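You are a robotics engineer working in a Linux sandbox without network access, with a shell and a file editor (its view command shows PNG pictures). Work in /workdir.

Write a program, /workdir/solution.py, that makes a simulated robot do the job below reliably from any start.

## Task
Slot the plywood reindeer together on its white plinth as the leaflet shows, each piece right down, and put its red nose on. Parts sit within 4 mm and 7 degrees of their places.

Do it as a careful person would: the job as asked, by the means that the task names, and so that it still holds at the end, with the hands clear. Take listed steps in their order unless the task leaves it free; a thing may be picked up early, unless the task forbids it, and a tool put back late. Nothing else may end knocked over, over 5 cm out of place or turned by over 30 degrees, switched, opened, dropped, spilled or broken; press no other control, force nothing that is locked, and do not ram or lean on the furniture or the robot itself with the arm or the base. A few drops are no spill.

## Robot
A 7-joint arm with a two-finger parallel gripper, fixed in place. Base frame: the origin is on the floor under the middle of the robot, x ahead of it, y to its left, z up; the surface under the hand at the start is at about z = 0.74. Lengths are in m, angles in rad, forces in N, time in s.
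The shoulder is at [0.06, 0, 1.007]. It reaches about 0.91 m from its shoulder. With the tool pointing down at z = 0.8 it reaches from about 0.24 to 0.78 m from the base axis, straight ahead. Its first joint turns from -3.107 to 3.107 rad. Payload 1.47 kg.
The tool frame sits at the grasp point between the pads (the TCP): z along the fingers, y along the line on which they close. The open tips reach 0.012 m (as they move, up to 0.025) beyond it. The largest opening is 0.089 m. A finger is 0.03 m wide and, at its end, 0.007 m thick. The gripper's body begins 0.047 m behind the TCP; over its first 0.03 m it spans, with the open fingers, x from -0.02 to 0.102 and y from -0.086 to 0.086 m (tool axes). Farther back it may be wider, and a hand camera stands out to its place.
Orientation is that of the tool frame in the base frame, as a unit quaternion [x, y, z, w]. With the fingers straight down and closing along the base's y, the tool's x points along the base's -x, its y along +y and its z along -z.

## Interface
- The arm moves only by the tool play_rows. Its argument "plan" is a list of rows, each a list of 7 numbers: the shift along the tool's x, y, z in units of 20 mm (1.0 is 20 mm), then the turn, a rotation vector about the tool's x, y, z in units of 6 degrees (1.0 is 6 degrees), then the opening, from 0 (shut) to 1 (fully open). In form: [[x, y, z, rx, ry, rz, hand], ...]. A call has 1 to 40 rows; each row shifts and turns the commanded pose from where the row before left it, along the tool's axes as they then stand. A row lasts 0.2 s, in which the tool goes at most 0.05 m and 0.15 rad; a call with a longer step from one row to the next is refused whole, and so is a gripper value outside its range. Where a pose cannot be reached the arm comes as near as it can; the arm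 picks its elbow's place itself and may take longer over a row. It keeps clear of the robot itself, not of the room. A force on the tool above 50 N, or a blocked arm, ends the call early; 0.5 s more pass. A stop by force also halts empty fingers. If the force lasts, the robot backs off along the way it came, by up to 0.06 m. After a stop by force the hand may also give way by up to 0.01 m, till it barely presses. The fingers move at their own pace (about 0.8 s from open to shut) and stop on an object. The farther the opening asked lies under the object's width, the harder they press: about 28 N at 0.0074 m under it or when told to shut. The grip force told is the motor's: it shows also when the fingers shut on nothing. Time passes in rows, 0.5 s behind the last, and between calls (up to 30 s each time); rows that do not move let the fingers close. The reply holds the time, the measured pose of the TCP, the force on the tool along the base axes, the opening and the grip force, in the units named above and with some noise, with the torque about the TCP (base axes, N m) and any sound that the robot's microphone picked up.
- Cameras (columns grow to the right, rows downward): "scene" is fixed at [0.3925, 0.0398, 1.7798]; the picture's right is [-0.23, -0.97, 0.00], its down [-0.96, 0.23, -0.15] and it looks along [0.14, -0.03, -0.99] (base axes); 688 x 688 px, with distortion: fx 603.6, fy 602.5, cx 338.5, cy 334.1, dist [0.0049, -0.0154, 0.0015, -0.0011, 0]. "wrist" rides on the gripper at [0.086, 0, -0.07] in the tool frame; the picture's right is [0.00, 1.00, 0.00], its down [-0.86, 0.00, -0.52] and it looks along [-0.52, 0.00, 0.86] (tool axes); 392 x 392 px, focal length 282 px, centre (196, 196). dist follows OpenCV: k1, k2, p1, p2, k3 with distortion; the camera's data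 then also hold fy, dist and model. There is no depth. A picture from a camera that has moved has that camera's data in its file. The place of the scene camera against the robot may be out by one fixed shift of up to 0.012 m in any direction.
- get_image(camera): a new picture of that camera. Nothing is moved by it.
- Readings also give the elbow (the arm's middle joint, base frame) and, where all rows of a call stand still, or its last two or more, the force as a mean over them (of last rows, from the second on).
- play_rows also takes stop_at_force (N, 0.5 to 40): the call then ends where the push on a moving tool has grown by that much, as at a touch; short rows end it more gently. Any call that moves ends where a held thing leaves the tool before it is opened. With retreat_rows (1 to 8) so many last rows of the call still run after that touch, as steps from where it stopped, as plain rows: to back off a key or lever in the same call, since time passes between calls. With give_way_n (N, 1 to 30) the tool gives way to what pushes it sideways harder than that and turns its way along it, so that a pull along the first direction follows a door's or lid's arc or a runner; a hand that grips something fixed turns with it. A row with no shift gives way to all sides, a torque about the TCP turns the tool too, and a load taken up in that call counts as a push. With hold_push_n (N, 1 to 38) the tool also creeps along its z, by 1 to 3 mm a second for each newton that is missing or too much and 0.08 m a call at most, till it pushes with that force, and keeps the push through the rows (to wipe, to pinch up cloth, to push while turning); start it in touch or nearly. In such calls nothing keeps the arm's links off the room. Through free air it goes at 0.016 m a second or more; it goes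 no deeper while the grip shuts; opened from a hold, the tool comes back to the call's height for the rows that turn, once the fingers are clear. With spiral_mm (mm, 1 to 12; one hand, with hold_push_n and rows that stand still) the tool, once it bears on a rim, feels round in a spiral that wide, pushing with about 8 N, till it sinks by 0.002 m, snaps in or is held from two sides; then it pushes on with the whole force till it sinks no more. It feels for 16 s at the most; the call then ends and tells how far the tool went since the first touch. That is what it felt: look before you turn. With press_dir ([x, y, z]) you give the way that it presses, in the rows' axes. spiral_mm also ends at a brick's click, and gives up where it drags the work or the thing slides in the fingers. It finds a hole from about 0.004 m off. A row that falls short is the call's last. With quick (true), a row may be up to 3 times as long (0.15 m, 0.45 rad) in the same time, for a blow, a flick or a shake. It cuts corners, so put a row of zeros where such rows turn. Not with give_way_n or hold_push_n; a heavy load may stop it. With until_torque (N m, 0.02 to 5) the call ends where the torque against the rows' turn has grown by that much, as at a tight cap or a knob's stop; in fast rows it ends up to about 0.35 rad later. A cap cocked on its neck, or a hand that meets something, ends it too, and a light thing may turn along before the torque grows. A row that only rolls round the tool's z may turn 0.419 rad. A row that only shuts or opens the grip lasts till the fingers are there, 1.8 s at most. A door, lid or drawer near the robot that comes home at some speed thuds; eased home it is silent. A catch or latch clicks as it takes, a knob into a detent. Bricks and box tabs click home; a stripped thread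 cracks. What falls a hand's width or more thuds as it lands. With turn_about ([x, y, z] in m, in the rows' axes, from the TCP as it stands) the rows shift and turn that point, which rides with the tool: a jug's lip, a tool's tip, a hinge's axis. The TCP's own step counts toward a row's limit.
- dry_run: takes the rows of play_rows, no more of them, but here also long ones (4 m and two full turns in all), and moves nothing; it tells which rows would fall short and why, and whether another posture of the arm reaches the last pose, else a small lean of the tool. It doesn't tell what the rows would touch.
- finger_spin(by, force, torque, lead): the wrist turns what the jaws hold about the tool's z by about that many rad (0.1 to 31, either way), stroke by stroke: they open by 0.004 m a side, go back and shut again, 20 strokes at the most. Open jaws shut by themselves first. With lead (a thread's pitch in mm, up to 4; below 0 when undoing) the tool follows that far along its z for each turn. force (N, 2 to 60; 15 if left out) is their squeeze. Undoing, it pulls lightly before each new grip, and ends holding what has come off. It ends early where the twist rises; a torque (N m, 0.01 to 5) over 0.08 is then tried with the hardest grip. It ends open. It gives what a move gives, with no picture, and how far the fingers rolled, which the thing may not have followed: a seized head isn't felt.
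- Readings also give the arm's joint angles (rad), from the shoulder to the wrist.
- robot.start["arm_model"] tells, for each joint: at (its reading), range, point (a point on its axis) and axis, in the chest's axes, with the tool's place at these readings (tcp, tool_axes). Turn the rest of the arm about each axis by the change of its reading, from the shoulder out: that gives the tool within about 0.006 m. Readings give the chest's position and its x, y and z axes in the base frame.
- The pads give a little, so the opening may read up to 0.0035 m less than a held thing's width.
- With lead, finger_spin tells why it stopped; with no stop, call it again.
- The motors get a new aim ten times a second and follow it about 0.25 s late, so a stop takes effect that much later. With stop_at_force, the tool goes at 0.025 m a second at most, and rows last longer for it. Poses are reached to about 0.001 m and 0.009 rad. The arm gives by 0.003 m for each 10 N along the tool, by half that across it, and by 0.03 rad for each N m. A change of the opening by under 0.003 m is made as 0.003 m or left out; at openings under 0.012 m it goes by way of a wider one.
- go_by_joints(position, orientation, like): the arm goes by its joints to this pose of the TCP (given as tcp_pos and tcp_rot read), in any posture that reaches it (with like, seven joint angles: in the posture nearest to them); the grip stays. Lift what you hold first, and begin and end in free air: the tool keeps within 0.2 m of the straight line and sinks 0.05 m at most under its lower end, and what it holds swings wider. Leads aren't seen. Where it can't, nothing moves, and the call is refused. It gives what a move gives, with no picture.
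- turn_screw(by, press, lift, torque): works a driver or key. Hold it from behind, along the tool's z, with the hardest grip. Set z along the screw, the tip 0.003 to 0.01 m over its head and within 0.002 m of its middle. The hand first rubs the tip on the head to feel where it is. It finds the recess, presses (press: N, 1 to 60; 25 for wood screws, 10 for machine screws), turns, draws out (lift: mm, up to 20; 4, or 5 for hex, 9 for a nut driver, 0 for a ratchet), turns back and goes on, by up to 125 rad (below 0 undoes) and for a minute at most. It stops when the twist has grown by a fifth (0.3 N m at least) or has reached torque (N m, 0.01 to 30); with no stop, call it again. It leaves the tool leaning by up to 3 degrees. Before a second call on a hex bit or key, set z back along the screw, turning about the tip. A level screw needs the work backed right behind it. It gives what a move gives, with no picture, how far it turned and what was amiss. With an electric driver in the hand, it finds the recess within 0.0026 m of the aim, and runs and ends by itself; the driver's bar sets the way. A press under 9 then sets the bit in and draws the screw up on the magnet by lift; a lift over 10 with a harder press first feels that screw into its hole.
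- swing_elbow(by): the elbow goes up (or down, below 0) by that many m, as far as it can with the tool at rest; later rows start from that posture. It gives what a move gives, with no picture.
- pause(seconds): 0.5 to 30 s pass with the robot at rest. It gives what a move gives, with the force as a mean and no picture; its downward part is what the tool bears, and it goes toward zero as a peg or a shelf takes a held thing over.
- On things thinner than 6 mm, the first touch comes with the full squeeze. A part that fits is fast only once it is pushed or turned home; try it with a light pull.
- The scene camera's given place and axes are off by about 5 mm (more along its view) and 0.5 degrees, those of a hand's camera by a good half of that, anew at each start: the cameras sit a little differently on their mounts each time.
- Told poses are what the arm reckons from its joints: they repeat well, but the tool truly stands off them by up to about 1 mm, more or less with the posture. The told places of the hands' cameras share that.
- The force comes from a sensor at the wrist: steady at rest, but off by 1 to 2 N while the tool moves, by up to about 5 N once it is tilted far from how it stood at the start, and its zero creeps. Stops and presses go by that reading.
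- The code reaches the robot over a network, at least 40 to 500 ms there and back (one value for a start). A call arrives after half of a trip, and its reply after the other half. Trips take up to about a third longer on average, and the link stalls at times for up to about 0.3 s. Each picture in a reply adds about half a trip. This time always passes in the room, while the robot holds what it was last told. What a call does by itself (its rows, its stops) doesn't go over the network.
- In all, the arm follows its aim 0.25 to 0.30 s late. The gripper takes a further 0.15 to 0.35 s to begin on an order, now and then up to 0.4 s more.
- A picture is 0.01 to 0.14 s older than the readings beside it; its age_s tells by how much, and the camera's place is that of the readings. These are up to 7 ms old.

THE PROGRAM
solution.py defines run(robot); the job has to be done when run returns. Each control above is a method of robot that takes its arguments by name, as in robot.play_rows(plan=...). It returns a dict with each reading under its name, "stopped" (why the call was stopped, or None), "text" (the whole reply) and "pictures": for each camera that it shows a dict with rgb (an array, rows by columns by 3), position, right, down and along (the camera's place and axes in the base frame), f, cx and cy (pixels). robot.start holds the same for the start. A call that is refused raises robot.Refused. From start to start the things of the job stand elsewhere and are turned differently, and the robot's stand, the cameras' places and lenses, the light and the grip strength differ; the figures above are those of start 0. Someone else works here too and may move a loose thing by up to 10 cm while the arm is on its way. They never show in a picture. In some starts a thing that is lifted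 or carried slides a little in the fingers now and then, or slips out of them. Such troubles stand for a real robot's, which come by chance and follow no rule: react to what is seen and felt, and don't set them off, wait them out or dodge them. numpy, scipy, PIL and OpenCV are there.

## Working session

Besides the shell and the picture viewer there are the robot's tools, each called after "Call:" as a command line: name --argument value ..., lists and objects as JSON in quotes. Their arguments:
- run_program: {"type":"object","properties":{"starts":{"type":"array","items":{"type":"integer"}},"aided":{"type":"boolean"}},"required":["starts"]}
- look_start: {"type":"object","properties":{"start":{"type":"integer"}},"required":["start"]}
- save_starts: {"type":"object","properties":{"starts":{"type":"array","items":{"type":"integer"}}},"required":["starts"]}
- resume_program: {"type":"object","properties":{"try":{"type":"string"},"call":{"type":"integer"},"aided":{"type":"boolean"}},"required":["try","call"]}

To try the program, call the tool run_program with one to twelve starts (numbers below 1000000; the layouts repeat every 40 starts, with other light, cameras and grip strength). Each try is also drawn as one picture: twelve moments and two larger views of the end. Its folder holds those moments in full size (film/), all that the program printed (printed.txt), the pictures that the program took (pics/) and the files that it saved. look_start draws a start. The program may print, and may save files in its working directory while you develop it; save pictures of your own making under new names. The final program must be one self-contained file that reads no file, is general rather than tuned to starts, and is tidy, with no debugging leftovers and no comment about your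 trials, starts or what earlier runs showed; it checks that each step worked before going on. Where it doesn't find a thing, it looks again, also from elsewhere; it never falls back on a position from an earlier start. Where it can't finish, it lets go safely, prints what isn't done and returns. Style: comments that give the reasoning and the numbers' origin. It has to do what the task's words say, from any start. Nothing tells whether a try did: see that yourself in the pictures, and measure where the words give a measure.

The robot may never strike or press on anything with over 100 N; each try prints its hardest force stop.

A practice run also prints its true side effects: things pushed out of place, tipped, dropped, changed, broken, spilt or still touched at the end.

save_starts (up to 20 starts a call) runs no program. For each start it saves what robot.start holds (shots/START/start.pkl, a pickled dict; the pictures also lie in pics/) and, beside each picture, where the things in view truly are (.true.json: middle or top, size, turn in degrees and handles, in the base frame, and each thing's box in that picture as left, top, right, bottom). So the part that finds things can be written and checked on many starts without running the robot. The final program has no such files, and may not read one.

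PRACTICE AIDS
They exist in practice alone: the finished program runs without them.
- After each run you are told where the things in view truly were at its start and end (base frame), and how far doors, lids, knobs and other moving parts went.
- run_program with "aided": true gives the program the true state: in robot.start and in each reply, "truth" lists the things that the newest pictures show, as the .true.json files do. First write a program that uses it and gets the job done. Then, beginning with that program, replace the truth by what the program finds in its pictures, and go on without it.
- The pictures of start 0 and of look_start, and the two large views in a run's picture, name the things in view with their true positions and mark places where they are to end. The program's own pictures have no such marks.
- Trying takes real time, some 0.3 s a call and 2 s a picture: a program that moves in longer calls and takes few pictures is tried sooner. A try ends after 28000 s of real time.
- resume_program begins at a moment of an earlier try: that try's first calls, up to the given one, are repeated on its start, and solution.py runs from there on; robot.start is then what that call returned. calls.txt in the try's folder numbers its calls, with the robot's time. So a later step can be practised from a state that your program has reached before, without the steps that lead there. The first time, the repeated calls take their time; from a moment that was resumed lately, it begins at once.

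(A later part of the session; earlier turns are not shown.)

View /workdir/m.png

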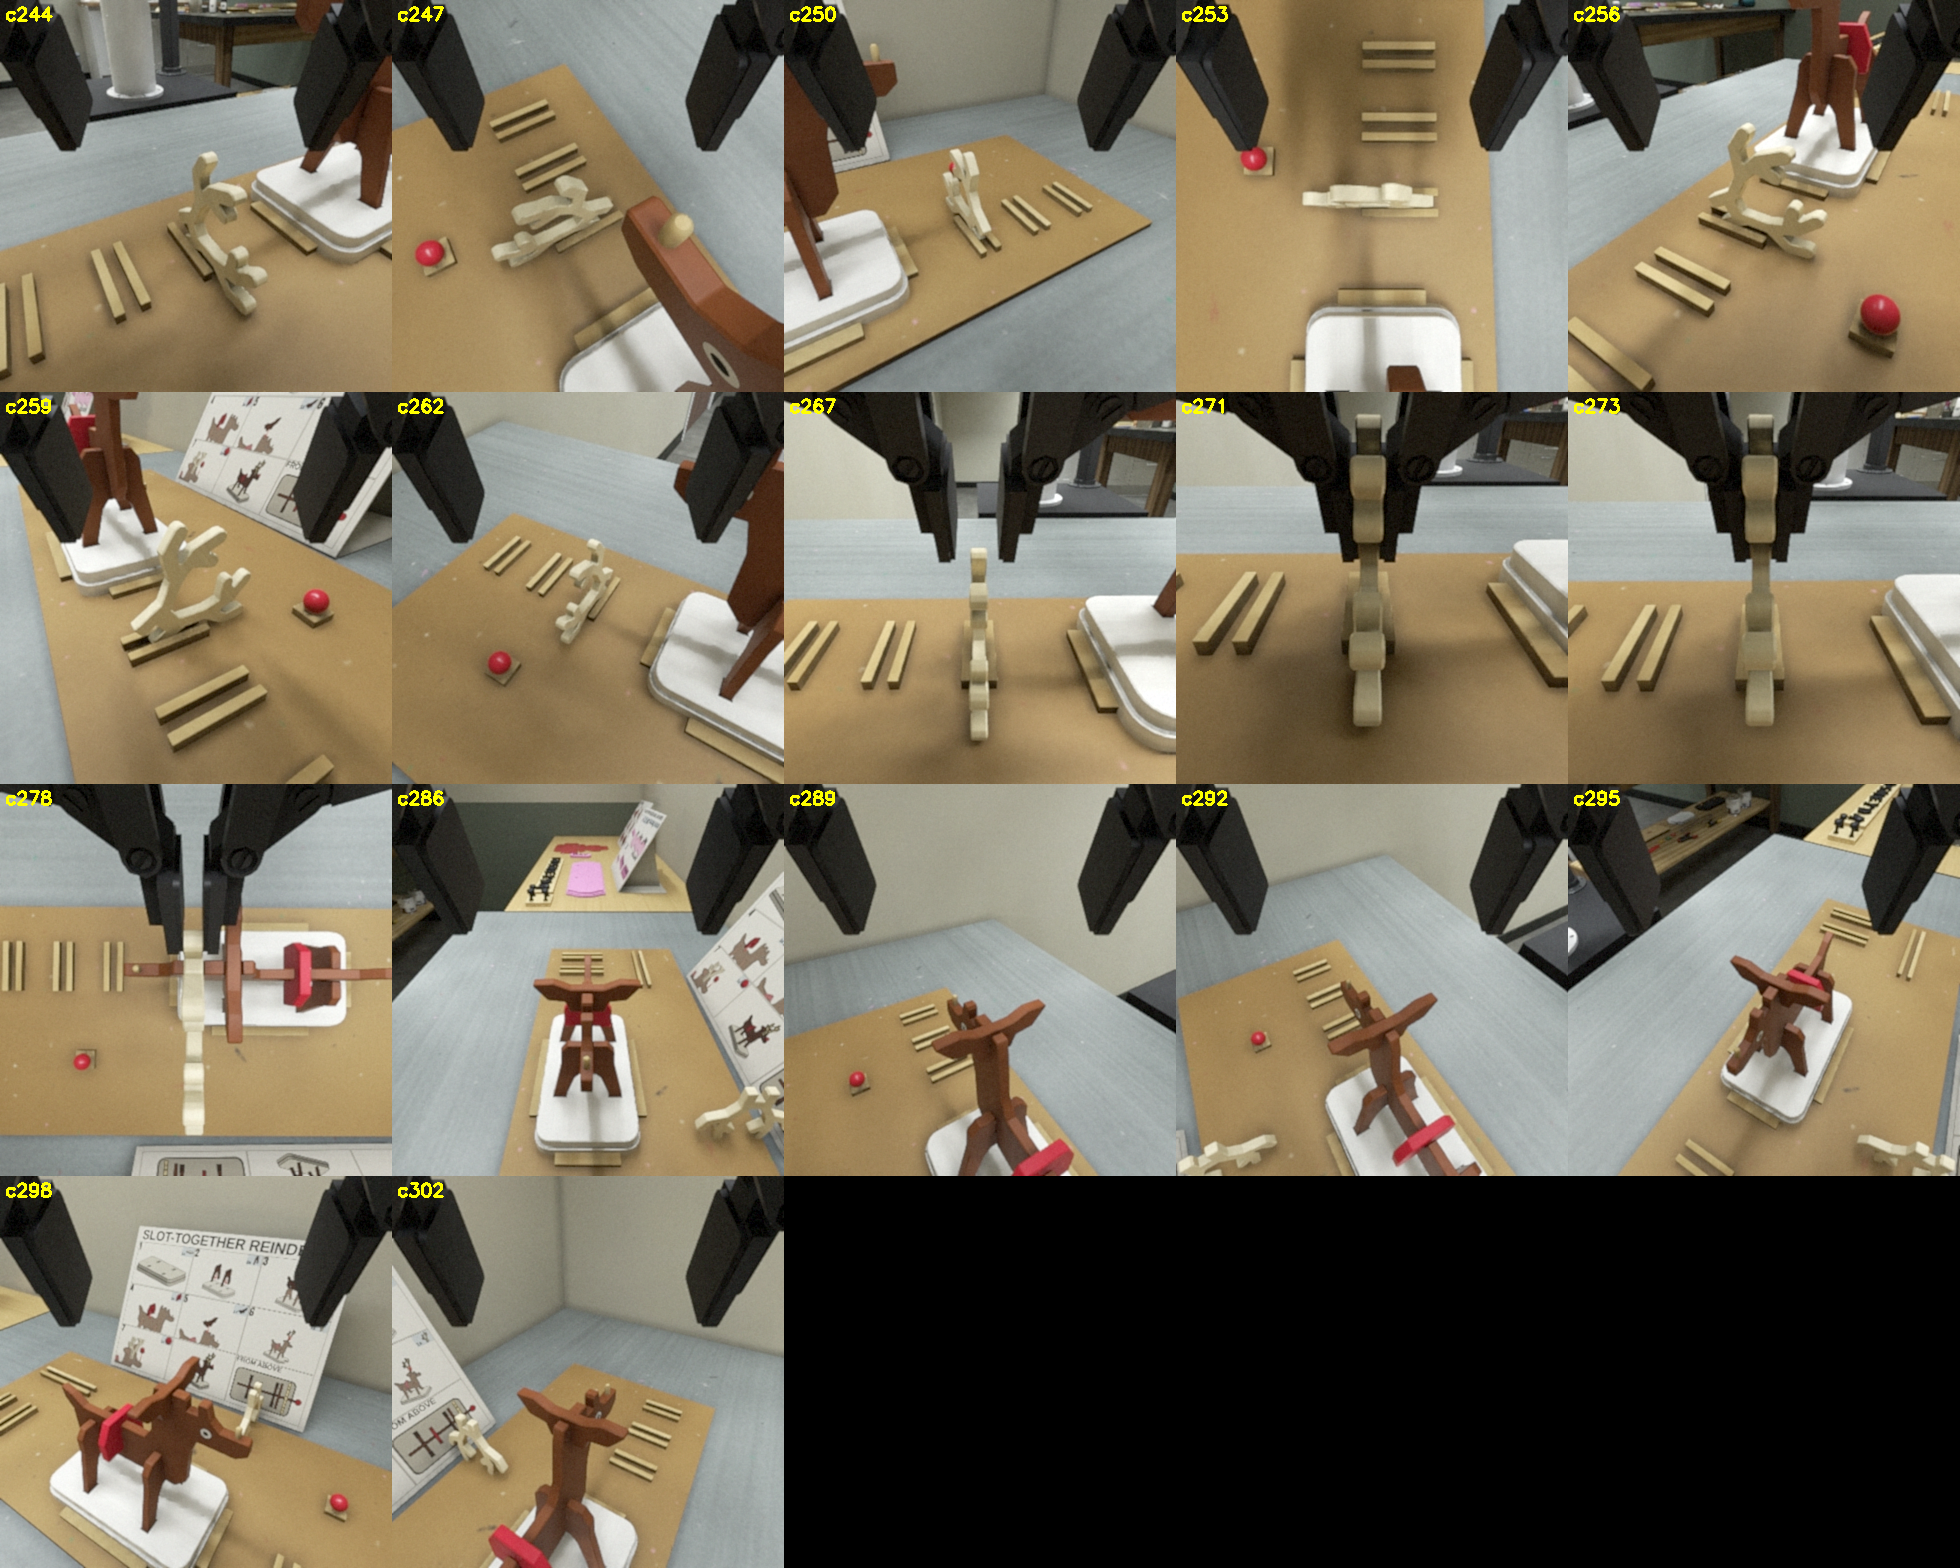

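```bash
cd /workdir && wc -l src/*.py solution.py && cat src/f_job.py
```

```text
   284 src/a_geom.py
   229 src/b_kit.py
   466 src/c_vision.py
   154 src/d_arm.py
   485 src/e_plan.py
   543 src/f_job.py
  2161 solution.py
  4322 total


# --------------------------------------------------------------------------------------------------
# The job
# --------------------------------------------------------------------------------------------------

TABLE = 740.0  # roughly, as the task gives it; the board's height is measured
HIGH = TABLE + 360  # up here the hand is well over the reindeer and the leaflet (both 270 mm)
HOME = hand_pose((560, 0, HIGH), 180)
PARKED = hand_pose((430, 0, HIGH + 40), 180)  # a hand's breadth and more from the antlers
SURE = 0.55  # of a thing's edges, 0.7 to 0.95 agree with a right pose and under 0.45 with a wrong
GONE = 0.35  # with a smaller share, a thing is not where it was
TOUCH = 4.0  # N: twice the force reading's error while the tool moves
AIM = 10.0  # how far over the mouth of its slot a piece is aimed
# The slots' chamfers take in a piece that is 2 mm off, so a miss is tried again in such steps.
RETRIES = [(0, 0), (0, 0), (2, 0), (-2, 0), (0, 2), (0, -2)]
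STEPS = 80  # the job takes 16 steps if all goes well, and a slip adds two to five
PATIENCE = 8  # so many setbacks without a piece being lifted, and there is nothing left to try


class Job:
    def __init__(self, robot):
        self.arm = Arm(robot)
        self.board, self.plinth, self.pieces = make_kit()
        self.body, self.nose = self.pieces[2], self.pieces[-1]
        self.eyes = Eyes(self.board, [self.plinth, *self.pieces])
        self.seated = []
        self.surveys = 0
        self.unsure = True  # whether things may have moved since the last survey
        self.nose_stand = None  # where the nose stood at first, upright on a peg
        self.first_hold = None  # the picture of a piece just gripped, and its pose in the hand then
        self.setbacks = 0  # since a piece was last lifted
        self.failed = []  # holds at which taking a piece has just failed
        self.lifts = []  # the holds of all lifts since a piece was last seated

    def space(self, without=None, at_need=False):
        return Space(self.board, self.plinth, self.eyes.others(without), self.arm.shoulder, at_need)

    @property
    def held(self):
        return next((piece for piece in self.pieces if piece.held), None)

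    def route(self, goal):
        """A way round everything to goal, with the fingers as they are and whatever they hold."""
        piece = self.held
        load = apply(piece.pose, piece.skin) if piece else None
        return self.space(piece).route(self.arm.pose, goal, self.arm.width, load)

    def go(self, goal):
        self.untangle()
        path = self.route(goal)
        if path is None or not self.arm.can_follow(path):
            raise NoWay("there is no clear way")
        self.arm.follow(path)
        # Ways are planned with the elbow up, but the arm picks its place by itself.
        sag = self.space(self.held).posture(goal)[0][2] - self.arm.elbow[2]
        if sag > 60:
            self.arm.raise_elbow(sag)

    def rise(self):
        """Takes the hand up over everything; straight up and gently if it is hemmed in, and by the
        joints if one of them is at its end."""
        arm = self.arm
        if self.board.pose is None or arm.pose[2, 3] > HIGH - 20:
            return
        top = self.space(self.held).within_reach(raised(arm.pose, HIGH - arm.pose[2, 3]))
        path = self.route(top)
        try:
            if path:
                arm.follow(path)
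            elif arm.straight(top, 5, touch=2 * TOUCH):
                raise Setback("the hand is caught")
        except FellShort:
            arm.unfold(top)

    def go_home(self):
        self.rise()
        self.arm.unfold(HOME)

    def untangle(self):
        if self.arm.tangled and not self.held:
            self.go_home()

    # Looking --------------------------------------------------------------------------------------

    def survey(self):
        """Pictures of the whole work place from 460 mm up. The camera zigzags, since from places
        in one line a plate can look edge on in all pictures. Every other survey is taken from
        other places, to see what the last had hidden."""
        self.go_home()
        self.arm.grip(OPEN)
        self.surveys += 1
        pictures = []
        for index, y in enumerate(np.linspace(-400, 400, 6)):
            near = (index + self.surveys) % 2
            self.arm.unfold(view_pose((470 if near else 590, y, TABLE), 460, 180, 0))
            pictures.append(self.arm.picture())
        self.arm.unfold(HOME)
        return pictures

    def look_at(self, thing, count, pitches=(5, 25, 40, 55)):
        """Pictures from count places that show much of the thing and lie well apart. From 125 mm
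        before the thing, a pixel spans half a millimetre and the fingers stay clear of it."""
        arm, space, (points, areas) = self.arm, self.space(), thing.patches
        points, areas = apply(thing.pose, points), areas @ thing.pose[:3, :3].T
        distance = 125 + 1.1 * thing.shapes[0].radius
        places = lattice((distance, distance + 70), np.arange(0, 360, 30), pitches)
        views = np.array([view_pose(thing.place, *place) for place in places])
        strains = space.strain(views)
        usable = [i for i in np.flatnonzero(strains < np.inf)
                  if all(space.clear(views[i], opening, 20) for opening in (OPEN, 0))]
        views, eyes = views[usable], apply(views[usable], self.eyes.mount[:3, 3])
        others, outside = self.eyes.others(thing), points + 1.5 * unit(areas)
        shown = np.array([np.maximum(dot(areas, unit(eye - points)), 0)
                          @ ~self.eyes.hidden(view, outside, others) / norm(eye - thing.place)
                          for view, eye in zip(views, eyes)])
        worth = np.sqrt(shown / shown.max(initial=1e-9)) - 0.003 * strains[usable]
        pictures = []
        while len(pictures) < count and (worth > 0).any():
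            turns = abs(swing_and_spin(views)[1] - swing_and_spin(arm.pose)[1])
            best = np.where(worth > 0, worth * (1 - 0.002 * turns), -1).argmax()
            try:
                self.go(views[best])
            except NoWay:
                worth[best] = 0
                continue
            if arm.opening < OPEN:
                arm.grip(OPEN)  # so that the fingers are out of the picture's middle
            pictures.append(arm.picture())
            apart = angle_between(eyes - thing.place, eyes[best] - thing.place)
            worth = worth * ramp(apart, 10, 60)
        return pictures

    def find_plinth(self, pictures):
        """Finds the plinth anywhere on the board; what is built on it goes along."""
        eyes, plinth, before = self.eyes, self.plinth, self.plinth.pose
        eyes.find_slab(plinth, pictures, self.board.pose[2, 3] + PLINTH_HEIGHT)
        if eyes.fit([plinth], pictures, [5, 5, 10, 0.03, 0.03, 2], (8, 4, 2)) < SURE:
            plinth.pose = before
            raise Setback("cannot find the plinth")
        for piece in self.seated:
            piece.pose = plinth.pose @ inv(before) @ piece.pose
        self.board.pose[2, 3] = plinth.pose[2, 3] - PLINTH_HEIGHT

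    def search(self, piece, pictures, around=None):
        """Searches the pictures for the piece: at its seat, and all over the table or round about
        a point. The places tried are 7 mm apart, so that no 9 mm ply falls between them."""
        space, before = self.space(piece), piece.pose
        heights = space.table + np.arange(5, 250, 7)
        places = lattice(np.arange(200, 950, 7), np.arange(-750, 750, 7), heights)
        x, y, _ = apply(inv(self.board.pose), places).T
        keep = (abs(x) < TABLE_END) & ((y < 165) | (abs(x) > 310))  # not in the leaflet
        # Only the reindeer stands higher than the tallest piece.
        over_plinth = norm((places - self.plinth.place)[:, :2], axis=1) < 150
        keep &= (places[:, 2] < space.table + 130) | over_plinth
        if around is not None:
            keep &= norm(places - around, axis=1) < 130
        lots = self.eyes.guesses(piece, pictures, places[keep])
        if piece.parent is self.plinth or piece.parent in self.seated:
            lots.append(((piece.parent.pose @ piece.seat)[None], np.array([2, 2, 6, 4, 4, 2])))
        found = self.eyes.search(piece, pictures, lots, space.bears) > SURE
        piece.pose = piece.pose if found else before
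        return found

    def find_pieces(self, pictures):
        """Checks all pieces, and searches for those that are not where they were: the largest
        first, since a small one would also fit on a large one of its colour."""
        for piece in sorted(self.pieces, key=lambda piece: -len(piece.skin)):
            before = piece.pose
            there = before is not None and self.fit(piece, pictures, 1.5, 1, (3, 2)) > GONE
            piece.pose = before
            if not there:
                self.search(piece, pictures)
                self.seated = [other for other in self.seated if other is not piece]

    def get_bearings(self):
        """Calibrates the camera, and finds the board, the plinth and the pieces."""
        eyes, board = self.eyes, self.board
        pictures = self.survey()
        if eyes.calibrate(pictures) < SURE:
            raise Setback("cannot find the fingers in the pictures")
        eyes.find_slab(board, pictures, TABLE + BOARD_THICKNESS)
        eyes.balance_white(pictures)
        self.find_plinth(pictures)
        eyes.fit([board], pictures, [5, 5, 0.01, 0.01, 0.01, 2], (8, 4, 2))
        # What is fixed to the board shares its pose, and so follows when its height is corrected.
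        eyes.things.append(make_leaflet(board))
        self.find_pieces(pictures)
        eyes.things.append(make_racks(board, self.plinth, self.pieces))
        self.nose_stand = None if self.nose.pose is None else self.nose.place

    def look_round(self):
        if self.plinth.pose is None:
            return self.get_bearings()
        pictures = self.survey()
        if self.measure_reindeer(pictures) < GONE:
            self.find_plinth(pictures)
        self.find_pieces(pictures)

    def fit(self, piece, pictures, shift, turn, reaches=(4, 2)):
        """Fits a piece whose pose is known to about shift and turn. Gives the share of its edges
        that agree. The nose's outline does not tell how it is turned."""
        sigma = np.r_[np.broadcast_to(shift, 3), np.full(3, turn if piece.flat else 0.01)]
        return self.eyes.fit([piece], pictures, sigma, reaches, pose(piece.place))

    def refine(self, piece, pictures):
        return self.fit(piece, pictures, 3, 3, (8, 4, 2)) > SURE

    def measure_reindeer(self, pictures):
        """Fits what is built so far, as one; then the body alone, which has play on the legs."""
        fit, built = self.eyes.fit, [self.plinth, *self.seated]
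        agreement = fit(built, pictures, [1, 1, 0.7, 0.1, 0.1, 0.3], (4, 2))
        if self.body in self.seated:
            play = [0.7, 0.5, 0.3, 0.5, 0.2, 0.5]
            agreement = min(agreement, fit([self.body], pictures, play, (3, 2)))
        self.board.pose[2, 3] = self.plinth.pose[2, 3] - PLINTH_HEIGHT
        return agreement

    def measure(self, piece, pictures):
        """Whether the piece is in the pictures, about where it was thought to be."""
        if norm((piece.place - self.plinth.place)[:2]) < 150:
            self.measure_reindeer(pictures)
        if not self.refine(piece, pictures):
            return False
        # A piece that fell may have jostled its neighbours.
        for other in self.missing:
            before = other.pose
            near = before is not None and norm(other.place - piece.place) < 100
            if near and other is not piece and not self.refine(other, pictures):
                other.pose = before
        # A plate that lies flat tells the height of the floor just there, for the fingertips' sake.
        error = self.space(piece).heights(piece.place[None])[0] - PLY / 2
        if abs(error) < 4 and abs(piece.pose[2, 1]) > 0.998:
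            self.board.pose[2, 3] += error
        return True

    def locate(self, piece):
        """Measures the piece from close by. If it is not there, searches round about, and looks
        again from more sides."""
        for count in () if piece.pose is None else (2, 4, 4):
            pictures, expected = self.look_at(piece, count), piece.place
            if self.measure(piece, pictures):
                return
            if not (pictures and self.search(piece, pictures, expected)) and count > 2:
                break
        piece.pose = None
        raise Setback(f"cannot find the {piece.name}")

    def is_seated(self, piece):
        """Within the 4 mm and 7 degrees that the task allows, less twice the measuring error."""
        error = inv(piece.parent.pose @ piece.seat @ piece.twins) @ piece.pose
        shift = apply(error, piece.middle) - piece.middle
        turn = norm(twist_of(error)[:, 3:], axis=1) * piece.flat
        return ((norm(shift, axis=1) < 3) & (turn < 5)).any()

    def note_hold(self, piece):
        """Looks how a piece that was just gripped sits in the fingers. If they have closed on a
        plate's thickness, they have turned its faces in line with the pads."""
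        if piece.flat and self.arm.width < PLY + 1:
            pads, normal = pose((0, 0, fingertip(PLY) - 5)), piece.pose[:3, 1]
            turn = turn_between(normal, np.array([0, np.copysign(1, normal[1]), 0]))
            piece.pose = pads @ twisted([0, 0, 0, *turn]) @ inv(pads) @ piece.pose
            piece.pose[1, 3] = 0
        picture = self.arm.picture()
        self.fit_in_hand(piece, picture)
        self.first_hold = picture, piece.pose

    def track(self, piece):
        """Looks how the held piece sits in the fingers now, and gives the picture."""
        picture = self.arm.picture()
        first_picture, piece.pose = self.first_hold
        piece.pose = self.eyes.find_slide(piece, first_picture, picture) @ piece.pose
        self.fit_in_hand(piece, picture)
        return picture

    def fit_in_hand(self, piece, picture):
        """Only a plate that is held by its edges shows well enough to be moved far by the fit."""
        play = 1.5 if piece.flat and self.arm.width > PLY + 3 else 0.15
        turn = np.array([0.4, 1.5 * play, 0.4]) * (1 if piece.flat else 0.01)
        return self.eyes.fit([piece], [picture], [play, 0.5, play, *turn], about=pose((0, 0, 15)))

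    def has_slid(self, piece):
        """Whether the held piece no longer looks as it should, or some point of it has slid by over
        8 mm. Farther than that, a slide is not measured well enough to find a slot."""
        before = apply(piece.pose, piece.skin)
        agreement = self.fit_in_hand(piece, self.track(piece))
        return agreement < GONE or norm(apply(piece.pose, piece.skin) - before, axis=1).max() > 8

    def nose_has_slid(self, picture):
        """As the nose slides down it turns, by about 10 degrees a millimetre. It can also ride up
        between the pads; where it should be, a quarter of the pixels or more are plainly red."""
        there = self.eyes.covered(picture, [self.nose]) > 0
        fall = norm((self.nose.pose - self.first_hold[1])[:3, 3])
        return fall > 1.5 or self.eyes.share(picture, "red")[there].mean() < 0.1

    # Handling -------------------------------------------------------------------------------------

    def choose(self, piece, planner):
        """The best transfer for which there is a clear way that the arm can follow, if any."""
        space = self.space()
        for transfer in islice(planner.transfers(), 25):
            grip, opening = transfer.grip, transfer.grip.width + GAP
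            start, end = piece.pose @ grip.pose, transfer.target @ grip.pose
            there = space.route(self.arm.pose, space.gate(start, opening), opening)
            onward = there and planner.space.route(
                pose(planner.lift) @ start, raised(end, self.hover(piece, transfer)),
                grip.width, apply(inv(grip.pose), piece.skin))
            last = raised(end, transfer.short)
            if onward and self.arm.can_follow([*there, start, start, *onward, last]):
                return transfer
        return None

    @staticmethod
    def hover(piece, transfer):
        return piece.travel + HOVER if transfer.seats else HOVER

    def reach_in(self, goal):
        """Goes gently to goal. A touch close to it is from what lies under the fingertips; they
        come just off that."""
        arm = self.arm
        if arm.straight(goal, 5, touch=1.5 * TOUCH):
            if norm(arm.pose[:3, 3] - goal[:3, 3]) > 3:
                raise Setback("the fingers met something on their way in")
            arm.straight(raised(arm.pose, 1))

    def take(self, piece, grip, lift):
        """Grips the piece and lifts it. Gives whether it sits in the fingers as planned."""
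        arm = self.arm
        self.failed.append(grip.hold)
        arm.grip(grip.width + GAP)
        gate = inv(piece.pose) @ self.space().gate(piece.pose @ grip.pose, arm.opening)
        self.go(piece.pose @ gate)
        # The arm's own error changes with its posture, so the last look is taken from here.
        if self.fit(piece, [arm.picture()], [0.7, 0.7, 0.4], 0.5) < GONE:
            raise Setback(f"lost sight of the {piece.name}")
        goal = piece.pose @ grip.pose
        arm.straight(piece.pose @ gate)
        self.reach_in(goal)
        arm.grip(0)
        play = 2 if grip.width == PLY else 6  # the pads give up to 3.5 mm on edges and on the ball
        if not PLY - 2 < arm.width < grip.width + play:
            raise Setback(f"the fingers closed to {arm.width:.0f} mm, not {grip.width:.0f}")
        # The pads draw the piece into their middle.
        off = (inv(arm.pose) @ goal)[:3, 3] * [1, 0, 1]
        piece.pose, piece.held = pose(off) @ inv(grip.pose), True
        self.note_hold(piece)
        width = arm.width
        arm.straight(pose(lift) @ arm.pose, 6)
        if arm.width < width - 1:  # it was wedged, and has turned as it came free
            self.note_hold(piece)
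        self.setbacks, self.failed = 0, []
        self.lifts.append(grip.hold)
        return arm.width > grip.width - play

    def push(self, piece, planner):
        """Gently pushes or drags a piece that cannot be gripped where it lies."""
        arm, self.failed, self.lifts = self.arm, [], []
        arm.grip(0)
        for start, end, drags in islice(planner.pushes(), 10):
            with suppress(NoWay):
                self.go(self.space().gate(start, 0))
                self.reach_in(start)
                if drags:
                    arm.press_down([*between(arm.pose, end, 4), end, end])
                else:
                    arm.straight(end, 3, touch=2 * TOUCH)
                piece.pose = pose((arm.pose - start)[:3, 3] * [1, 1, 0]) @ piece.pose
                return self.withdraw()
        raise Setback(f"there is no room to take the {piece.name}")

    def move(self, piece, transfer, lift):
        """Takes the piece to the transfer's target. But one that stood upright and slides far as it
        is lifted is let down again where it stood, to be taken anew; twice at most for one hold."""
        place, grip = piece.pose, transfer.grip
        may_return = grip.width == PLY and place[2, 2] > 0.99 and self.lifts.count(grip.hold) < 2
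        if not self.take(piece, grip, lift):
            return
        if self.has_slid(piece) and may_return:
            self.arm.straight(pose(-lift) @ self.arm.pose, 3, touch=TOUCH)
            self.release(piece, place)
        else:
            self.deliver(piece, transfer)

    def deliver(self, piece, transfer):
        self.go(raised(transfer.target @ inv(piece.pose), self.hover(piece, transfer)))
        (self.insert if transfer.seats else self.set_down)(piece, transfer)

    def lower(self, goal, lowest):
        """Goes down over goal till the piece touches, but no lower than lowest."""
        return self.arm.straight(raised(goal, lowest[2, 3] - goal[2, 3]), 3, touch=TOUCH)

    def insert(self, piece, transfer):
        """Lowers the piece into its slot, gently; after a miss it looks and tries again."""
        def is_in():
            """Two crossed slots guide the piece both ways only when it is well past half way.
            From there, as in a mortise or on the peg, it slides home by its own weight."""
            return arm.pose[2, 3] - goal[2, 3] < max(piece.travel / 2 - 3, 5)

        arm, twin = self.arm, inv(piece.parent.pose @ piece.seat) @ transfer.target
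        arm.straight(raised(arm.pose, AIM - HOVER), 5, touch=TOUCH)
        for offset in RETRIES:
            picture = self.track(piece)
            if not piece.flat and self.nose_has_slid(picture):
                raise Setback("the nose has slid in the fingers")
            if self.measure_reindeer([picture]) < GONE:
                raise Setback("the reindeer is not as it was")
            seat = piece.parent.pose @ pose((*offset, 0)) @ piece.seat @ twin
            goal = seat @ inv(piece.pose)
            arm.straight(raised(goal, piece.travel + 5), 5, touch=TOUCH)
            # A piece can only have slid down, so it touches before the hand is as low as planned.
            touched = self.lower(goal, raised(seat @ transfer.grip.pose, transfer.short))
            # The mortises have no chamfer. Feeling round would twist a piece held off its middle.
            if touched and not is_in() and piece.kind == "legs":
                arm.press_down([], spiral_mm=4)
            if is_in() or not touched:
                return self.release(piece, seat)
            arm.straight(raised(arm.pose, AIM), 5)
        raise Setback(f"cannot get the {piece.name} to go in")

    def set_down(self, piece, transfer):
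        self.track(piece)
        goal = transfer.target @ inv(piece.pose)
        self.arm.straight(raised(goal, LIFT), 5, touch=TOUCH)
        lowest = raised(transfer.target @ transfer.grip.pose, transfer.short - 0.5)
        touched = self.lower(goal, lowest)
        self.release(piece, raised(self.arm.pose @ piece.pose, 0 if touched else -transfer.short))

    def release(self, piece, place):
        piece.pose, piece.held = place, False
        if not piece.flat:  # it may be caught behind the pads, with the fingers shut
            self.arm.grip(2 * NOSE.radius + GAP)
        self.withdraw()

    def withdraw(self):
        """Lets go of whatever is between the fingers, and draws the hand back along them."""
        arm = self.arm
        if arm.opening < arm.width - 2:
            arm.grip(arm.width + GAP)
        arm.straight(self.space().gate(arm.pose, arm.opening), 10)

    def put_aside(self, piece):
        """Sets a held piece down on the bare table, upright if that can be, to be taken anew."""
        self.go_home()
        self.track(piece)
        grips, planner = [Grip(inv(piece.pose), self.arm.width)], Planner(piece, self.space(piece))
        stands = [transfer for transfer in planner.ways_to_rest(grips, planner.resting(pose()))
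                  if transfer.short == 0]
        for transfer in (*stands[:3], *planner.ways_to_set_down(grips, HOME @ piece.pose)):
            with suppress(NoWay):
                return self.deliver(piece, transfer)
        raise Setback(f"there is no room to set the {piece.name} down")

    def back_off(self, setback):
        """Notes whether the piece is lost, and takes an empty hand out of the way."""
        piece, self.unsure = self.held, True
        self.setbacks += 1
        if piece and (isinstance(setback, Slipped) or (piece.flat and self.arm.width < PLY / 2)):
            piece.pose, piece.held = None, False
        if not self.held and self.plinth.pose is not None and self.arm.pose[2, 3] < HIGH - 20:
            with suppress(Setback):
                self.withdraw()

    # Step by step ---------------------------------------------------------------------------------

    @property
    def missing(self):
        return [piece for piece in self.pieces if piece not in self.seated]

    def advance(self, piece):
        """Ticks the piece off if it is seen to be in its seat; else moves it there, or nearer."""
        self.locate(piece)
        if self.is_seated(piece):
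            self.seated.append(piece)
            self.lifts = []
            return
        bearers = [other.parent for other in self.seated]
        if piece in bearers or (piece.kind == "legs" and self.body in self.seated):
            raise Setback(f"cannot move the {piece.name} from under the other pieces")
        if not piece.flat and (self.nose_stand is None or norm(piece.place - self.nose_stand) > 6):
            # Off its stand the nose may lie anyhow, and its flat shows best from low down.
            pictures = self.look_at(piece, 2) + self.look_at(piece, 4, pitches=(55, 68))
            self.eyes.find_axis(piece, pictures)
        self.untangle()
        # A hold that has been used three times leads nowhere.
        failed = self.failed + [hold for hold in self.lifts if self.lifts.count(hold) >= 3]
        for at_need in (False, True):
            planner = Planner(piece, self.space(piece, at_need), failed)
            transfer = self.choose(piece, planner)
            if transfer:
                break
        if transfer is None:
            self.push(piece, planner)
        else:
            self.move(piece, transfer, planner.lift)

    def inspect(self):
        """Looks at the whole reindeer once more, since a piece may have moved an earlier one."""
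        pictures = self.look_at(self.body, 3)
        self.measure_reindeer(pictures)
        for piece in self.pieces:
            if self.fit(piece, pictures, 1, 1) < GONE or not self.is_seated(piece):
                self.seated.remove(piece)
        return not self.missing

    def step(self):
        """Does the next thing that is due. Gives whether the reindeer is finished."""
        if self.held:
            self.put_aside(self.held)
        elif self.unsure:
            self.look_round()
            self.unsure = False
        elif self.missing:
            self.advance(self.missing[0])
        else:
            return self.inspect()
        return False

    def finish(self):
        """Leaves the hand empty and clear of everything."""
        with suppress(Setback):
            if self.held:
                self.put_aside(self.held)
        with suppress(Setback):
            self.rise()
            self.arm.unfold(PARKED)


def run(robot):
    job = Job(robot)
    for _ in range(STEPS):
        try:
            if job.step():
                break
        except Setback as setback:
            print(f"Setback: {setback}")
            job.back_off(setback)
            if job.setbacks == PATIENCE:
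                break
    job.finish()
    if job.missing:
        print("Not done. Not in place:", ", ".join(piece.name for piece in job.missing))
    else:
        print("The reindeer is finished.")
```

```bash
cd /workdir && cat harness.py && cat mk.py && cat dev.py && python3 mk.py harness.py
```

```text
# ================================ development harness (not part of the final program) ================
import pickle, time, traceback, functools
_DROP = globals().get('_DROP', {})
np.set_printoptions(precision=1, suppress=True, linewidth=200)
_S = {'job': None, 'robot': None, 'pics': [], 'depth': 0, 'truth': None, 'log': None, 'calls': 0}
def _say(*a):
    print(f"{_S['job'].arm.reply['t'] if _S['job'] else 0:6.1f} c{_S['calls']:<3d}" + ' ' * _S['depth'], *a, file=_S['log'], flush=True)
def _things(t): return t['things'] if isinstance(t, dict) else t
class _Proxy:
    def __init__(s, r): s._r = r
    def __getattr__(s, k):
        v = getattr(s._r, k)
        if not callable(v) or isinstance(v, type): return v
        def f(**kw):
            out = v(**kw); _S['calls'] += 1
            if k == 'get_image': _S['raw'] = out
            if k in ('play_rows', 'go_by_joints', 'swing_elbow'): _S.setdefault('joints', []).append([_S['calls'], out['t'], *out['joint angles'], *out['tcp_pos'], *out['elbow']])
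            if any('out of reach' in x for x in out): _say('!short', [out[x] for x in out if 'out of reach' in x][0][:150])
            if out.get('truth') is not None and k == 'get_image': _S['truth'] = _things(out['truth'])
            if out.get('stopped'): _say('!stopped', out['stopped'][:90], np.array(out['ft_force']))
            if 'sound' in out['text'].lower() or 'heard' in out['text'].lower(): _say('!sound', [l for l in out['text'].split('\n') if 'sound' in l.lower() or 'heard' in l.lower()])
            if k == 'dry_run' and 'every row' not in out['text']: _say('!dry', out['text'][:300].replace('\n', ' '))
            return out
        return f
def _state():
    j = _S['job']
    return dict(things={t.name: (None if t.pose is None else t.pose.copy(), t.held) for t in [j.board, *j.eyes.things]}, mount=j.eyes.mount.copy(), white=j.eyes.white.copy(), seated=[p.name for p in j.seated],
                racks=next((t.solids for t in j.eyes.things if t.name == 'racks'), None) and [(b.loops[0], b.half * 2, b.frame) for b in next(t.solids for t in j.eyes.things if t.name == 'racks')])
_picture = Arm.picture
def _pic(self):
    p = _picture(self); raw = dict(_S['raw']['pictures']['wrist']); raw['png'] = cv2.imencode('.png', raw.pop('rgb'))[1].tobytes()
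    p.index = len(_S['pics'])
    _S['pics'].append(dict(raw=raw, tool=self.pose, width=self.width, truth=_S['truth'], state=_state(), call=_S['calls']))
    return p
Arm.picture = _pic
def _d(T):
    sw, sp = swing_and_spin(T); return f"{T[:3,3]} spin{sp:.0f} lean{norm(sw):.0f}"
def _where(t):
    if t.pose is None: return f'{t.name}: ?'
    T = t.pose_at(_S['job'].arm.pose); c = apply(T, (t.skin.min(0) + t.skin.max(0)) / 2)
    s = f"{t.name}{'*' * t.held}: {c} yaw{heading(T[:3,0]):.1f} tilt{angle_between(T[:3,2], UP):.1f}"
    tr = [x for x in _S['truth'] or [] if t.name.split()[-1] in x['name'].split()[-1]]
    if tr:
        x = min(tr, key=lambda x: norm(np.array(x['centre']) * 1000 - c)); s += f" err{c - np.array(x['centre']) * 1000} T:yaw{x.get('yaw')} tilt{x.get('tilt')}"
    return s
def _fmt(a):
    if isinstance(a, Planner): return 'planner'
    if isinstance(a, Thing): return a.name
    if isinstance(a, Picture): return f'#{a.index}'
    if isinstance(a, Transfer): return f"<{'SEAT' if a.seats else 'REST'} {_fmt(a.grip)} to {_d(a.target @ a.grip.pose)}>"
    if isinstance(a, Grip): return f"grip(w{a.width:.0f} c{a.cost:.0f} tip{apply(a.pose, [0, 0, fingertip(a.width)])} z{(10 * a.pose[:3,2]).round()})"
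    if isinstance(a, np.ndarray): return _d(a) if a.shape == (4, 4) else str(a) if a.size < 8 else f'arr{a.shape}'
    if isinstance(a, (list, tuple)): return '[' + ' '.join(map(_fmt, a)) + ']' if len(a) < 20 else f'list{len(a)}'
    if isinstance(a, float): return f'{a:.2f}'
    return str(a)
def _trace(cls, name, enter=True, after=None, args=None):
    if not hasattr(cls, name): return
    f = getattr(cls, name)
    @functools.wraps(f)
    def g(self, *a, **k):
        head = name + '(' + ', '.join(map(_fmt, a[:args])) + ''.join(f', {x}={_fmt(y)}' for x, y in k.items() if x != 'about') + ')'
        if enter: _say(head)
        _S['depth'] += 1; t0 = time.process_time()
        try: out = f(self, *a, **k)
        except Exception as e:
            _S['depth'] -= 1; _say(name if enter else head, 'RAISED', repr(e)); raise
        _S['depth'] -= 1; dt = time.process_time() - t0
        if out is not None or not enter or after: _say(name if enter else head, '->', _fmt(out), f'({dt:.1f}s)' if dt > 1 else '', after(self, *a) if after else '')
        return out
    setattr(cls, name, g)
for n in ('look_round', 'take', 'insert', 'set_down', 'release', 'put_aside', 'inspect', 'push', 'finish'): _trace(Job, n)
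for n in ('is_seated', 'look_at', 'survey'): _trace(Job, n, False)
_trace(Job, 'choose', False, args=1)
_trace(Arm, 'press_down', False, args=0, after=lambda s, *a: str(s.pose[:3, 3]) + str(s.reply['ft_force']))
_trace(Arm, 'raise_elbow', False)
_trace(Eyes, 'find_axis', False, after=lambda s, p, *a: _where(p))
_trace(Job, 'locate', after=lambda s, p, *a: _where(p))
_trace(Job, 'track', False, after=lambda s, p, *a: f"slid{(p.place - apply(s.first_hold[1], p.middle))} {twist_of(inv(s.first_hold[1]) @ p.pose)[3:]} {_where(p)}")
_trace(Eyes, 'search', False, after=lambda s, p, *a: _where(p), args=2)
_trace(Arm, 'grip', False, after=lambda s, *a: f'{s.width:.1f}')
_fit = Eyes.fit
def _fit2(self, group, pictures, sigma, *a, **k):
    import sys
    before = [t.pose for t in group]; out = _fit(self, group, pictures, sigma, *a, **k)
    if sys._getframe(1).f_code.co_name != 'search':
        t = group[0]; m = twist_of(inv(before[0]) @ t.pose); m[:3] = apply(t.pose, t.middle) - apply(before[0], t.middle)
        _say(f"fit {t.name}{'+' * (len(group) - 1)} {_fmt(pictures)} {out:.2f} moved{m}")
    return out
Eyes.fit = _fit2
_follow = Arm.follow
def _follow2(self, path, touch=None, *a, **k):
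    out = _follow(self, path, touch, *a, **k)
    if touch: _say('guarded', out, 'off', self.pose[:3, 3] - path[-1][:3, 3], np.array(self.reply['ft_force']))
    return out
Arm.follow = _follow2
_rng = np.random.default_rng(); _dropped = set()
_go = Job.go
def _go2(self, goal):
    p = self.held
    if p and p.name not in _dropped:
        _dropped.add(p.name)
        if _rng.random() < _DROP.get(p.kind, _DROP.get('all', 0)):
            arm = self.arm; path = self.route(goal) or [arm.pose]; f = float(np.clip(_rng.uniform(-0.1, 1.1), 0, 1))
            k = int(f * len(path)); path = [arm.pose, *path, path[-1], path[-1], path[-1]][:k + 4]
            rows = arm.rows(path)
            for r in rows[k:]: r[6] = (arm.width + 3.5) / OPEN
            for i in range(0, len(rows), 40): arm.reply = arm.robot.play_rows(plan=rows[i:i + 40])
            arm.reply = arm.robot.pause(seconds=0.7); arm.grip(0); _say('FORCED DROP', p.name, round(f, 2), _d(arm.pose))
            raise Slipped(f'forced drop of {p.name} at {f:.2f}')
    return _go(self, goal)
Job.go = _go2
_init = Job.__init__
def _init2(self, robot):
    st = globals().get('_RESUME')
    if st:
        robot.start.setdefault('arm_model', {'point': [[0, 0, 0]] * 2}); robot.start.setdefault('chest position', [0, 0, 0])
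    _init(self, robot); _S['job'] = self
    if st:
        j = self; j.arm.shoulder = np.array(st['shoulder']); j.arm.opening = j.arm.width; _S['calls'] = st['call']
        j.eyes.things += [make_leaflet(j.board), Thing('racks', 'board', [], [Prism(o, t, np.array(f)) for o, t, f in st['racks']])]
        for t in [j.board, *j.eyes.things]:
            T, t.held = st['things'][t.name]; t.pose = None if T is None else np.array(T)
        for t in j.eyes.things[-2:]: t.pose = j.board.pose
        j.eyes.mount = np.array(st['mount']); j.eyes.white = np.array(st['white']); j.seated = [p for p in j.pieces if p.name in st['seated']]
        j.nose_stand = apply(j.plinth.pose, [225, 105, -9]) if 0 else np.array(j.plinth.pose[:3, 3]) + [105, -225, -9.3]
Job.__init__ = _init2
_step = Job.step
def _step2(self):
    if any(p.name == _DROP.get('stop') for p in self.seated): return True
    return _step(self)
Job.step = _step2
_run = run
def run(robot):
    _S['log'] = open('log.txt', 'w'); _S['robot'] = robot; t0 = time.process_time()
    try: _run(_Proxy(robot))
    except Exception:
        _say(traceback.format_exc()); print(traceback.format_exc()[-600:])
    finally:
        _say('END cpu', round(time.process_time() - t0)); 
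        pickle.dump(dict(pics=_S['pics'], final=_state(), joints=np.array(_S.get('joints', [])), shoulder=_S['job'].arm.shoulder), open('rec.pkl', 'wb'))
# forced code paths
_has_slid = Job.has_slid
def _has_slid2(self, piece):
    out = _has_slid(self, piece)
    if out: _say('HAS SLID')
    if _rng.random() < _DROP.get('fakeslide', 0): _say('FAKE SLIDE'); return True
    return out
Job.has_slid = _has_slid2
_insert = Job.insert
def _insert2(self, piece, transfer):
    if _rng.random() < _DROP.get('fakemiss', 0): raise Setback(f'fake miss {piece.name}')
    return _insert(self, piece, transfer)
Job.insert = _insert2
_nose_slid = Job.nose_has_slid
def _nose_slid2(self, picture):
    out = _nose_slid(self, picture)
    if out: _say('NOSE HAS SLID')
    if _rng.random() < _DROP.get('fakenose', 0) and not _S.get('faked'): _S['faked'] = 1; _say('FAKE NOSE SLIDE'); return True
    return out
Job.nose_has_slid = _nose_slid2
_pushes = Planner.pushes
def _pushes2(self):
    skin = apply(self.piece.pose, self.piece.skin)
    for s, e, drag in _pushes(self):
        if _DROP.get('drag') and (not drag or norm(swing_and_spin(s)[0]) < _DROP['drag'] - 2): continue
        _say('DRAG' if drag else 'PUSH', _d(s), (e - s)[:3, 3]); yield s, e, drag
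Planner.pushes = _pushes2
import sys,pickle,base64
PARTS=['a_geom','b_kit','c_vision','d_arm','e_plan','f_job']
s=''.join(open(f'/workdir/src/{p}.py').read() for p in PARTS)
for extra in sys.argv[1:]:
    if extra.endswith('.py'): s+=open(extra).read()
    elif '@' in extra:
        run,call=extra.split('@'); d=pickle.load(open(f'/workdir/runs/{run}/rec.pkl','rb'))
        st=next(e['state'] for e in d['pics'] if e['call']>int(call))
        import numpy as np
        def plain(x):
            if isinstance(x,np.ndarray): return x.tolist()
            if isinstance(x,dict): return {k:plain(v) for k,v in x.items()}
            if isinstance(x,(list,tuple)): return [plain(v) for v in x]
            return x.item() if isinstance(x,np.generic) else x
        s+='\n_RESUME = %r\n'%(plain(dict(st,shoulder=d['shoulder'],call=int(call))),)
    else: s+='\n_DROP = dict(%s)\n'%extra
compile(s,'solution.py','exec'); open('/workdir/solution.py','w').write(s)
import pickle,glob,re,sys,time,os
def source(parts):
    s=''.join(open(f'/workdir/src/{p}.py').read() for p in parts)
    return s
PARTS=['a_geom','b_kit','c_vision','d_arm','e_plan','f_job']
open('/workdir/all_.py','w').write(source(PARTS))
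exec(compile(source(PARTS),'/workdir/all_.py','exec'))
np.set_printoptions(precision=2,suppress=True,linewidth=170)
def pic(f):
    d=pickle.load(open(f,'rb')); p=Picture(d['pictures']['wrist'],np.array(d['tcp_pos'])*1000,d['width']*1000); p.d=d; p.name=os.path.basename(f); return p
def overlay(E,p,things,sc=3,reach=2):
    im=cv2.resize((255*(p.rgb/255)**0.8).astype(np.uint8),None,fx=sc,fy=sc,interpolation=cv2.INTER_CUBIC)
    for t in things:
        if t.pose is None or not t.shapes: continue
        pts,px,n,rim=E.visible_edges(t,p)
        if not len(pts): continue
        off,tr=E.find_edges(p,t.colour,px,n,rim,reach)
        for q,o,w,r in zip(px,off,tr,rim):
            c=((0,255,0) if r else (0,255,255)) if (abs(o)<1 and w>(0.2 if r else 0.1)) else ((255,0,255) if r else (0,0,255))
            cv2.circle(im,tuple(np.round(((q+0.5)*sc-0.5)*16).astype(int)),12 if sc>1.5 else 4,c,-1,cv2.LINE_AA,4)
    im=np.ascontiguousarray(im[::-1,::-1]); cv2.putText(im,getattr(p,'name',''),(4,14),0,0.5,(255,255,0)); return im
def sheet(ims,cols,f='m.png'):
    h=max(i.shape[0] for i in ims); w=max(i.shape[1] for i in ims)
    W=np.zeros((h*((len(ims)+cols-1)//cols),w*cols,3),np.uint8)
    for k,i in enumerate(ims): W[k//cols*h:k//cols*h+i.shape[0],k%cols*w:k%cols*w+i.shape[1]]=i
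    cv2.imwrite(f,W[...,::-1])
def rect(E,p,T,ur,vr,sc=6,y=0,gamma=0.7,step=10):
    U,V=np.meshgrid(np.arange(ur[0],ur[1],1/sc),np.arange(vr[1],vr[0],-1/sc))
    X=apply(T,np.stack([U,0*U+y,V],-1).reshape(-1,3)); q=E.project(p,X).reshape(*U.shape,2)
    im=np.clip(read(p.rgb,q,cv2.INTER_CUBIC),0,255)
    from vis0 import grid
    return grid(im,ur,vr,sc,step,gamma)

class Rec:
    """Replay of a harness recording: r=Rec('020_start4'); p=r.pic(i); j=r.world(i)"""
    def __init__(s,name):
        d=pickle.load(open(f'/workdir/runs/{name}/rec.pkl','rb')); s.pics=d['pics']; s.final=d['final']; s.shoulder=d['shoulder']; s.name=name
    def pic(s,i):
        e=s.pics[i]; raw=dict(e['raw']); raw['rgb']=cv2.imdecode(np.frombuffer(raw['png'],np.uint8),1)
        p=Picture(raw,e['tool'][:3,3],e['width']); p.name=f'#{i}'; p.index=i; p.truth=e['truth']; return p
    def world(s,i):
        st=s.pics[i]['state'] if i<len(s.pics) else s.final; e=s.pics[min(i,len(s.pics)-1)]
        class A(Arm):
            def __init__(a): a.shoulder=s.shoulder; a.opening=e['width']
            pose=e["tool"]; width=e["width"]; tangled=False
            def can_follow(a,path): return True
        j=Job.__new__(Job); real=globals()['Arm']; globals()['Arm']=lambda r:A()
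        try: j.__init__(None)
        finally: globals()['Arm']=real
        if 'leaflet' in st['things']: j.eyes.things.append(make_leaflet(j.board))
        if st['racks']: j.eyes.things.append(Thing('racks','board',[],[Prism(o,t,f) for o,t,f in st['racks']]))
        for t in [j.board,*j.eyes.things]: t.pose,t.held=st['things'][t.name]
        for t in j.eyes.things:
            if t.name in ('racks','leaflet'): t.pose=j.board.pose
        j.eyes.mount=st['mount']; j.eyes.white=st['white']; j.by={t.name:t for t in [j.board,*j.eyes.things]}
        j.seated=[j.by[n] for n in st['seated']]
        return j
    def view(s,i,after=None,names=None,sc=1.5):
        j=s.world(i+1 if after is None else after); p=s.pic(i)
        return overlay(j.eyes,p,[t for t in j.eyes.things if names is None or t.name in names],sc)
```

Call:
run_program --starts '[205]'

```text
start 205: the program ran to its end; ended at 518 s after 260 calls; force stops 0; side effects: none; picture: runs/048_start205/film.png
truly, at the start (base frame, m): pair of reindeer legs middle [0.567, 0.385, 0.8], turned -90.0 degrees; pair of reindeer legs middle [0.567, 0.325, 0.8], turned -90.0 degrees; reindeer body middle [0.697, 0.312, 0.812], turned -90.0 degrees; reindeer saddle middle [0.567, -0.195, 0.772], turned -90.0 degrees; reindeer ears middle [0.567, -0.26, 0.764], turned -90.0 degrees; reindeer antlers middle [0.567, -0.13, 0.794], turned -90.0 degrees; reindeer nose middle [0.687, -0.165, 0.766], turned -90.0 degrees; reindeer plinth middle [0.582, 0.06, 0.762], turned -90.0 degrees; reindeer work board middle [0.637, 0.06, 0.752], turned -90.0 degrees
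truly, at the end (base frame, m): pair of reindeer legs middle [0.583, 0.105, 0.814], turned -90.0 degrees; pair of reindeer legs middle [0.582, 0.015, 0.814], turned -90.0 degrees; reindeer body middle [0.583, 0.037, 0.884], turned -90.0 degrees; reindeer saddle middle [0.583, 0.068, 0.865], turned -91.0 degrees; reindeer ears middle [0.582, 0.001, 0.94], turned -90.0 degrees; reindeer antlers middle [0.583, -0.024, 0.967], turned -90.0 degrees; reindeer nose middle [0.582, -0.063, 0.934], turned -160.0 degrees; reindeer plinth middle [0.582, 0.06, 0.762], turned -90.0 degrees; reindeer work board middle [0.637, 0.06, 0.752], turned -90.0 degrees
The reindeer is finished.
```

```bash
cd /workdir && grep -n "antlers" runs/048_start205/log.txt | tail -40
```

```text
10:  34.2 c23   search(antlers, [#0 #1 #2 #3 #4 #5]) -> 0.65 (4.2s) antlers: [ 567.4 -129.5  798.1] yaw0.0 tilt0.5
116: 262.0 c126  fit antlers [#30 #31] 0.71 moved[-0.4 -2.3 -3.1 -0.7  0.4 -0.3]
182: 373.9 c184 locate(antlers)
183: 386.9 c190  look_at(antlers, 2) -> [#46 #47]  
184: 386.9 c190  fit antlers [#46 #47] 0.82 moved[-0.1  0.9 -0.4  0.3 -0.1 -0. ]
185: 386.9 c190 locate -> None  antlers: [ 566.9 -130.9  794.6] yaw-0.3 tilt0.0
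186: 386.9 c190 is_seated(antlers) -> False  
187: 386.9 c191 choose(antlers) -> <SEAT grip(w9 c0 tip[-22.   0.  32.] z[ -0.   0. -10.]) to [560.9 -25.1 979. ] spin2 lean0>  
188: 386.9 c191 take(antlers, grip(w9 c0 tip[-22.   0.  32.] z[ -0.   0. -10.]), [ 0.  0. 25.])
190: 393.5 c195  fit antlers [#48] 0.72 moved[-0.1  0.1  0.   0.1 -0.1  0.1]
193: 401.4 c199  fit antlers [#49] 0.82 moved[-0.   0.1 -0.1 -0.1 -0.1 -0.1]
195: 404.1 c201  fit antlers [#50] 0.76 moved[-0.1 -0.  -0.2 -0.  -0.2 -0. ]
196: 404.1 c201 track(antlers) -> #50  slid[-0.1 -0.  -0.2] [-0.  -0.2 -0. ] antlers*: [ 566.4 -130.8  820.5] yaw-0.3 tilt0.3
197: 404.1 c201 fit antlers [#50] 0.78 moved[ 0. -0. -0. -0. -0. -0.]
198: 410.0 c203 insert(antlers, <SEAT grip(w9 c0 tip[-22.   0.  32.] z[ -0.   0. -10.]) to [560.9 -25.1 979. ] spin2 lean0>)
200: 412.6 c205   fit antlers [#51] 0.79 moved[-0.1 -0.1 -0.1 -0.  -0.2  0. ]
201: 412.6 c205  track(antlers) -> #51  slid[-0.1 -0.1 -0.1] [-0.  -0.2  0. ] antlers*: [ 583.3  -26.  1003.2] yaw-0.4 tilt0.3
206: 418.1 c207  release(antlers, [583.5 -25.1 922.7] spin-91 lean180)
208: 422.4 c209 locate(antlers)
210: 435.1 c216  look_at(antlers, 2) -> [#52 #53]  
213: 435.1 c216  fit antlers [#52 #53] 0.79 moved[-0.4  0.8 -0.3  0.  -0.3 -0. ]
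214: 435.1 c216 locate -> None (1.0s) antlers: [583.  -24.4 967.8] yaw-0.3 tilt0.4
215: 435.1 c216 is_seated(antlers) -> True  
265: 510.3 c257  fit antlers [#62 #63 #64] 0.74 moved[ 0.3 -0.2  0.  -0.1  0.3  0.1]
266: 510.3 c257  is_seated(antlers) -> True  
```

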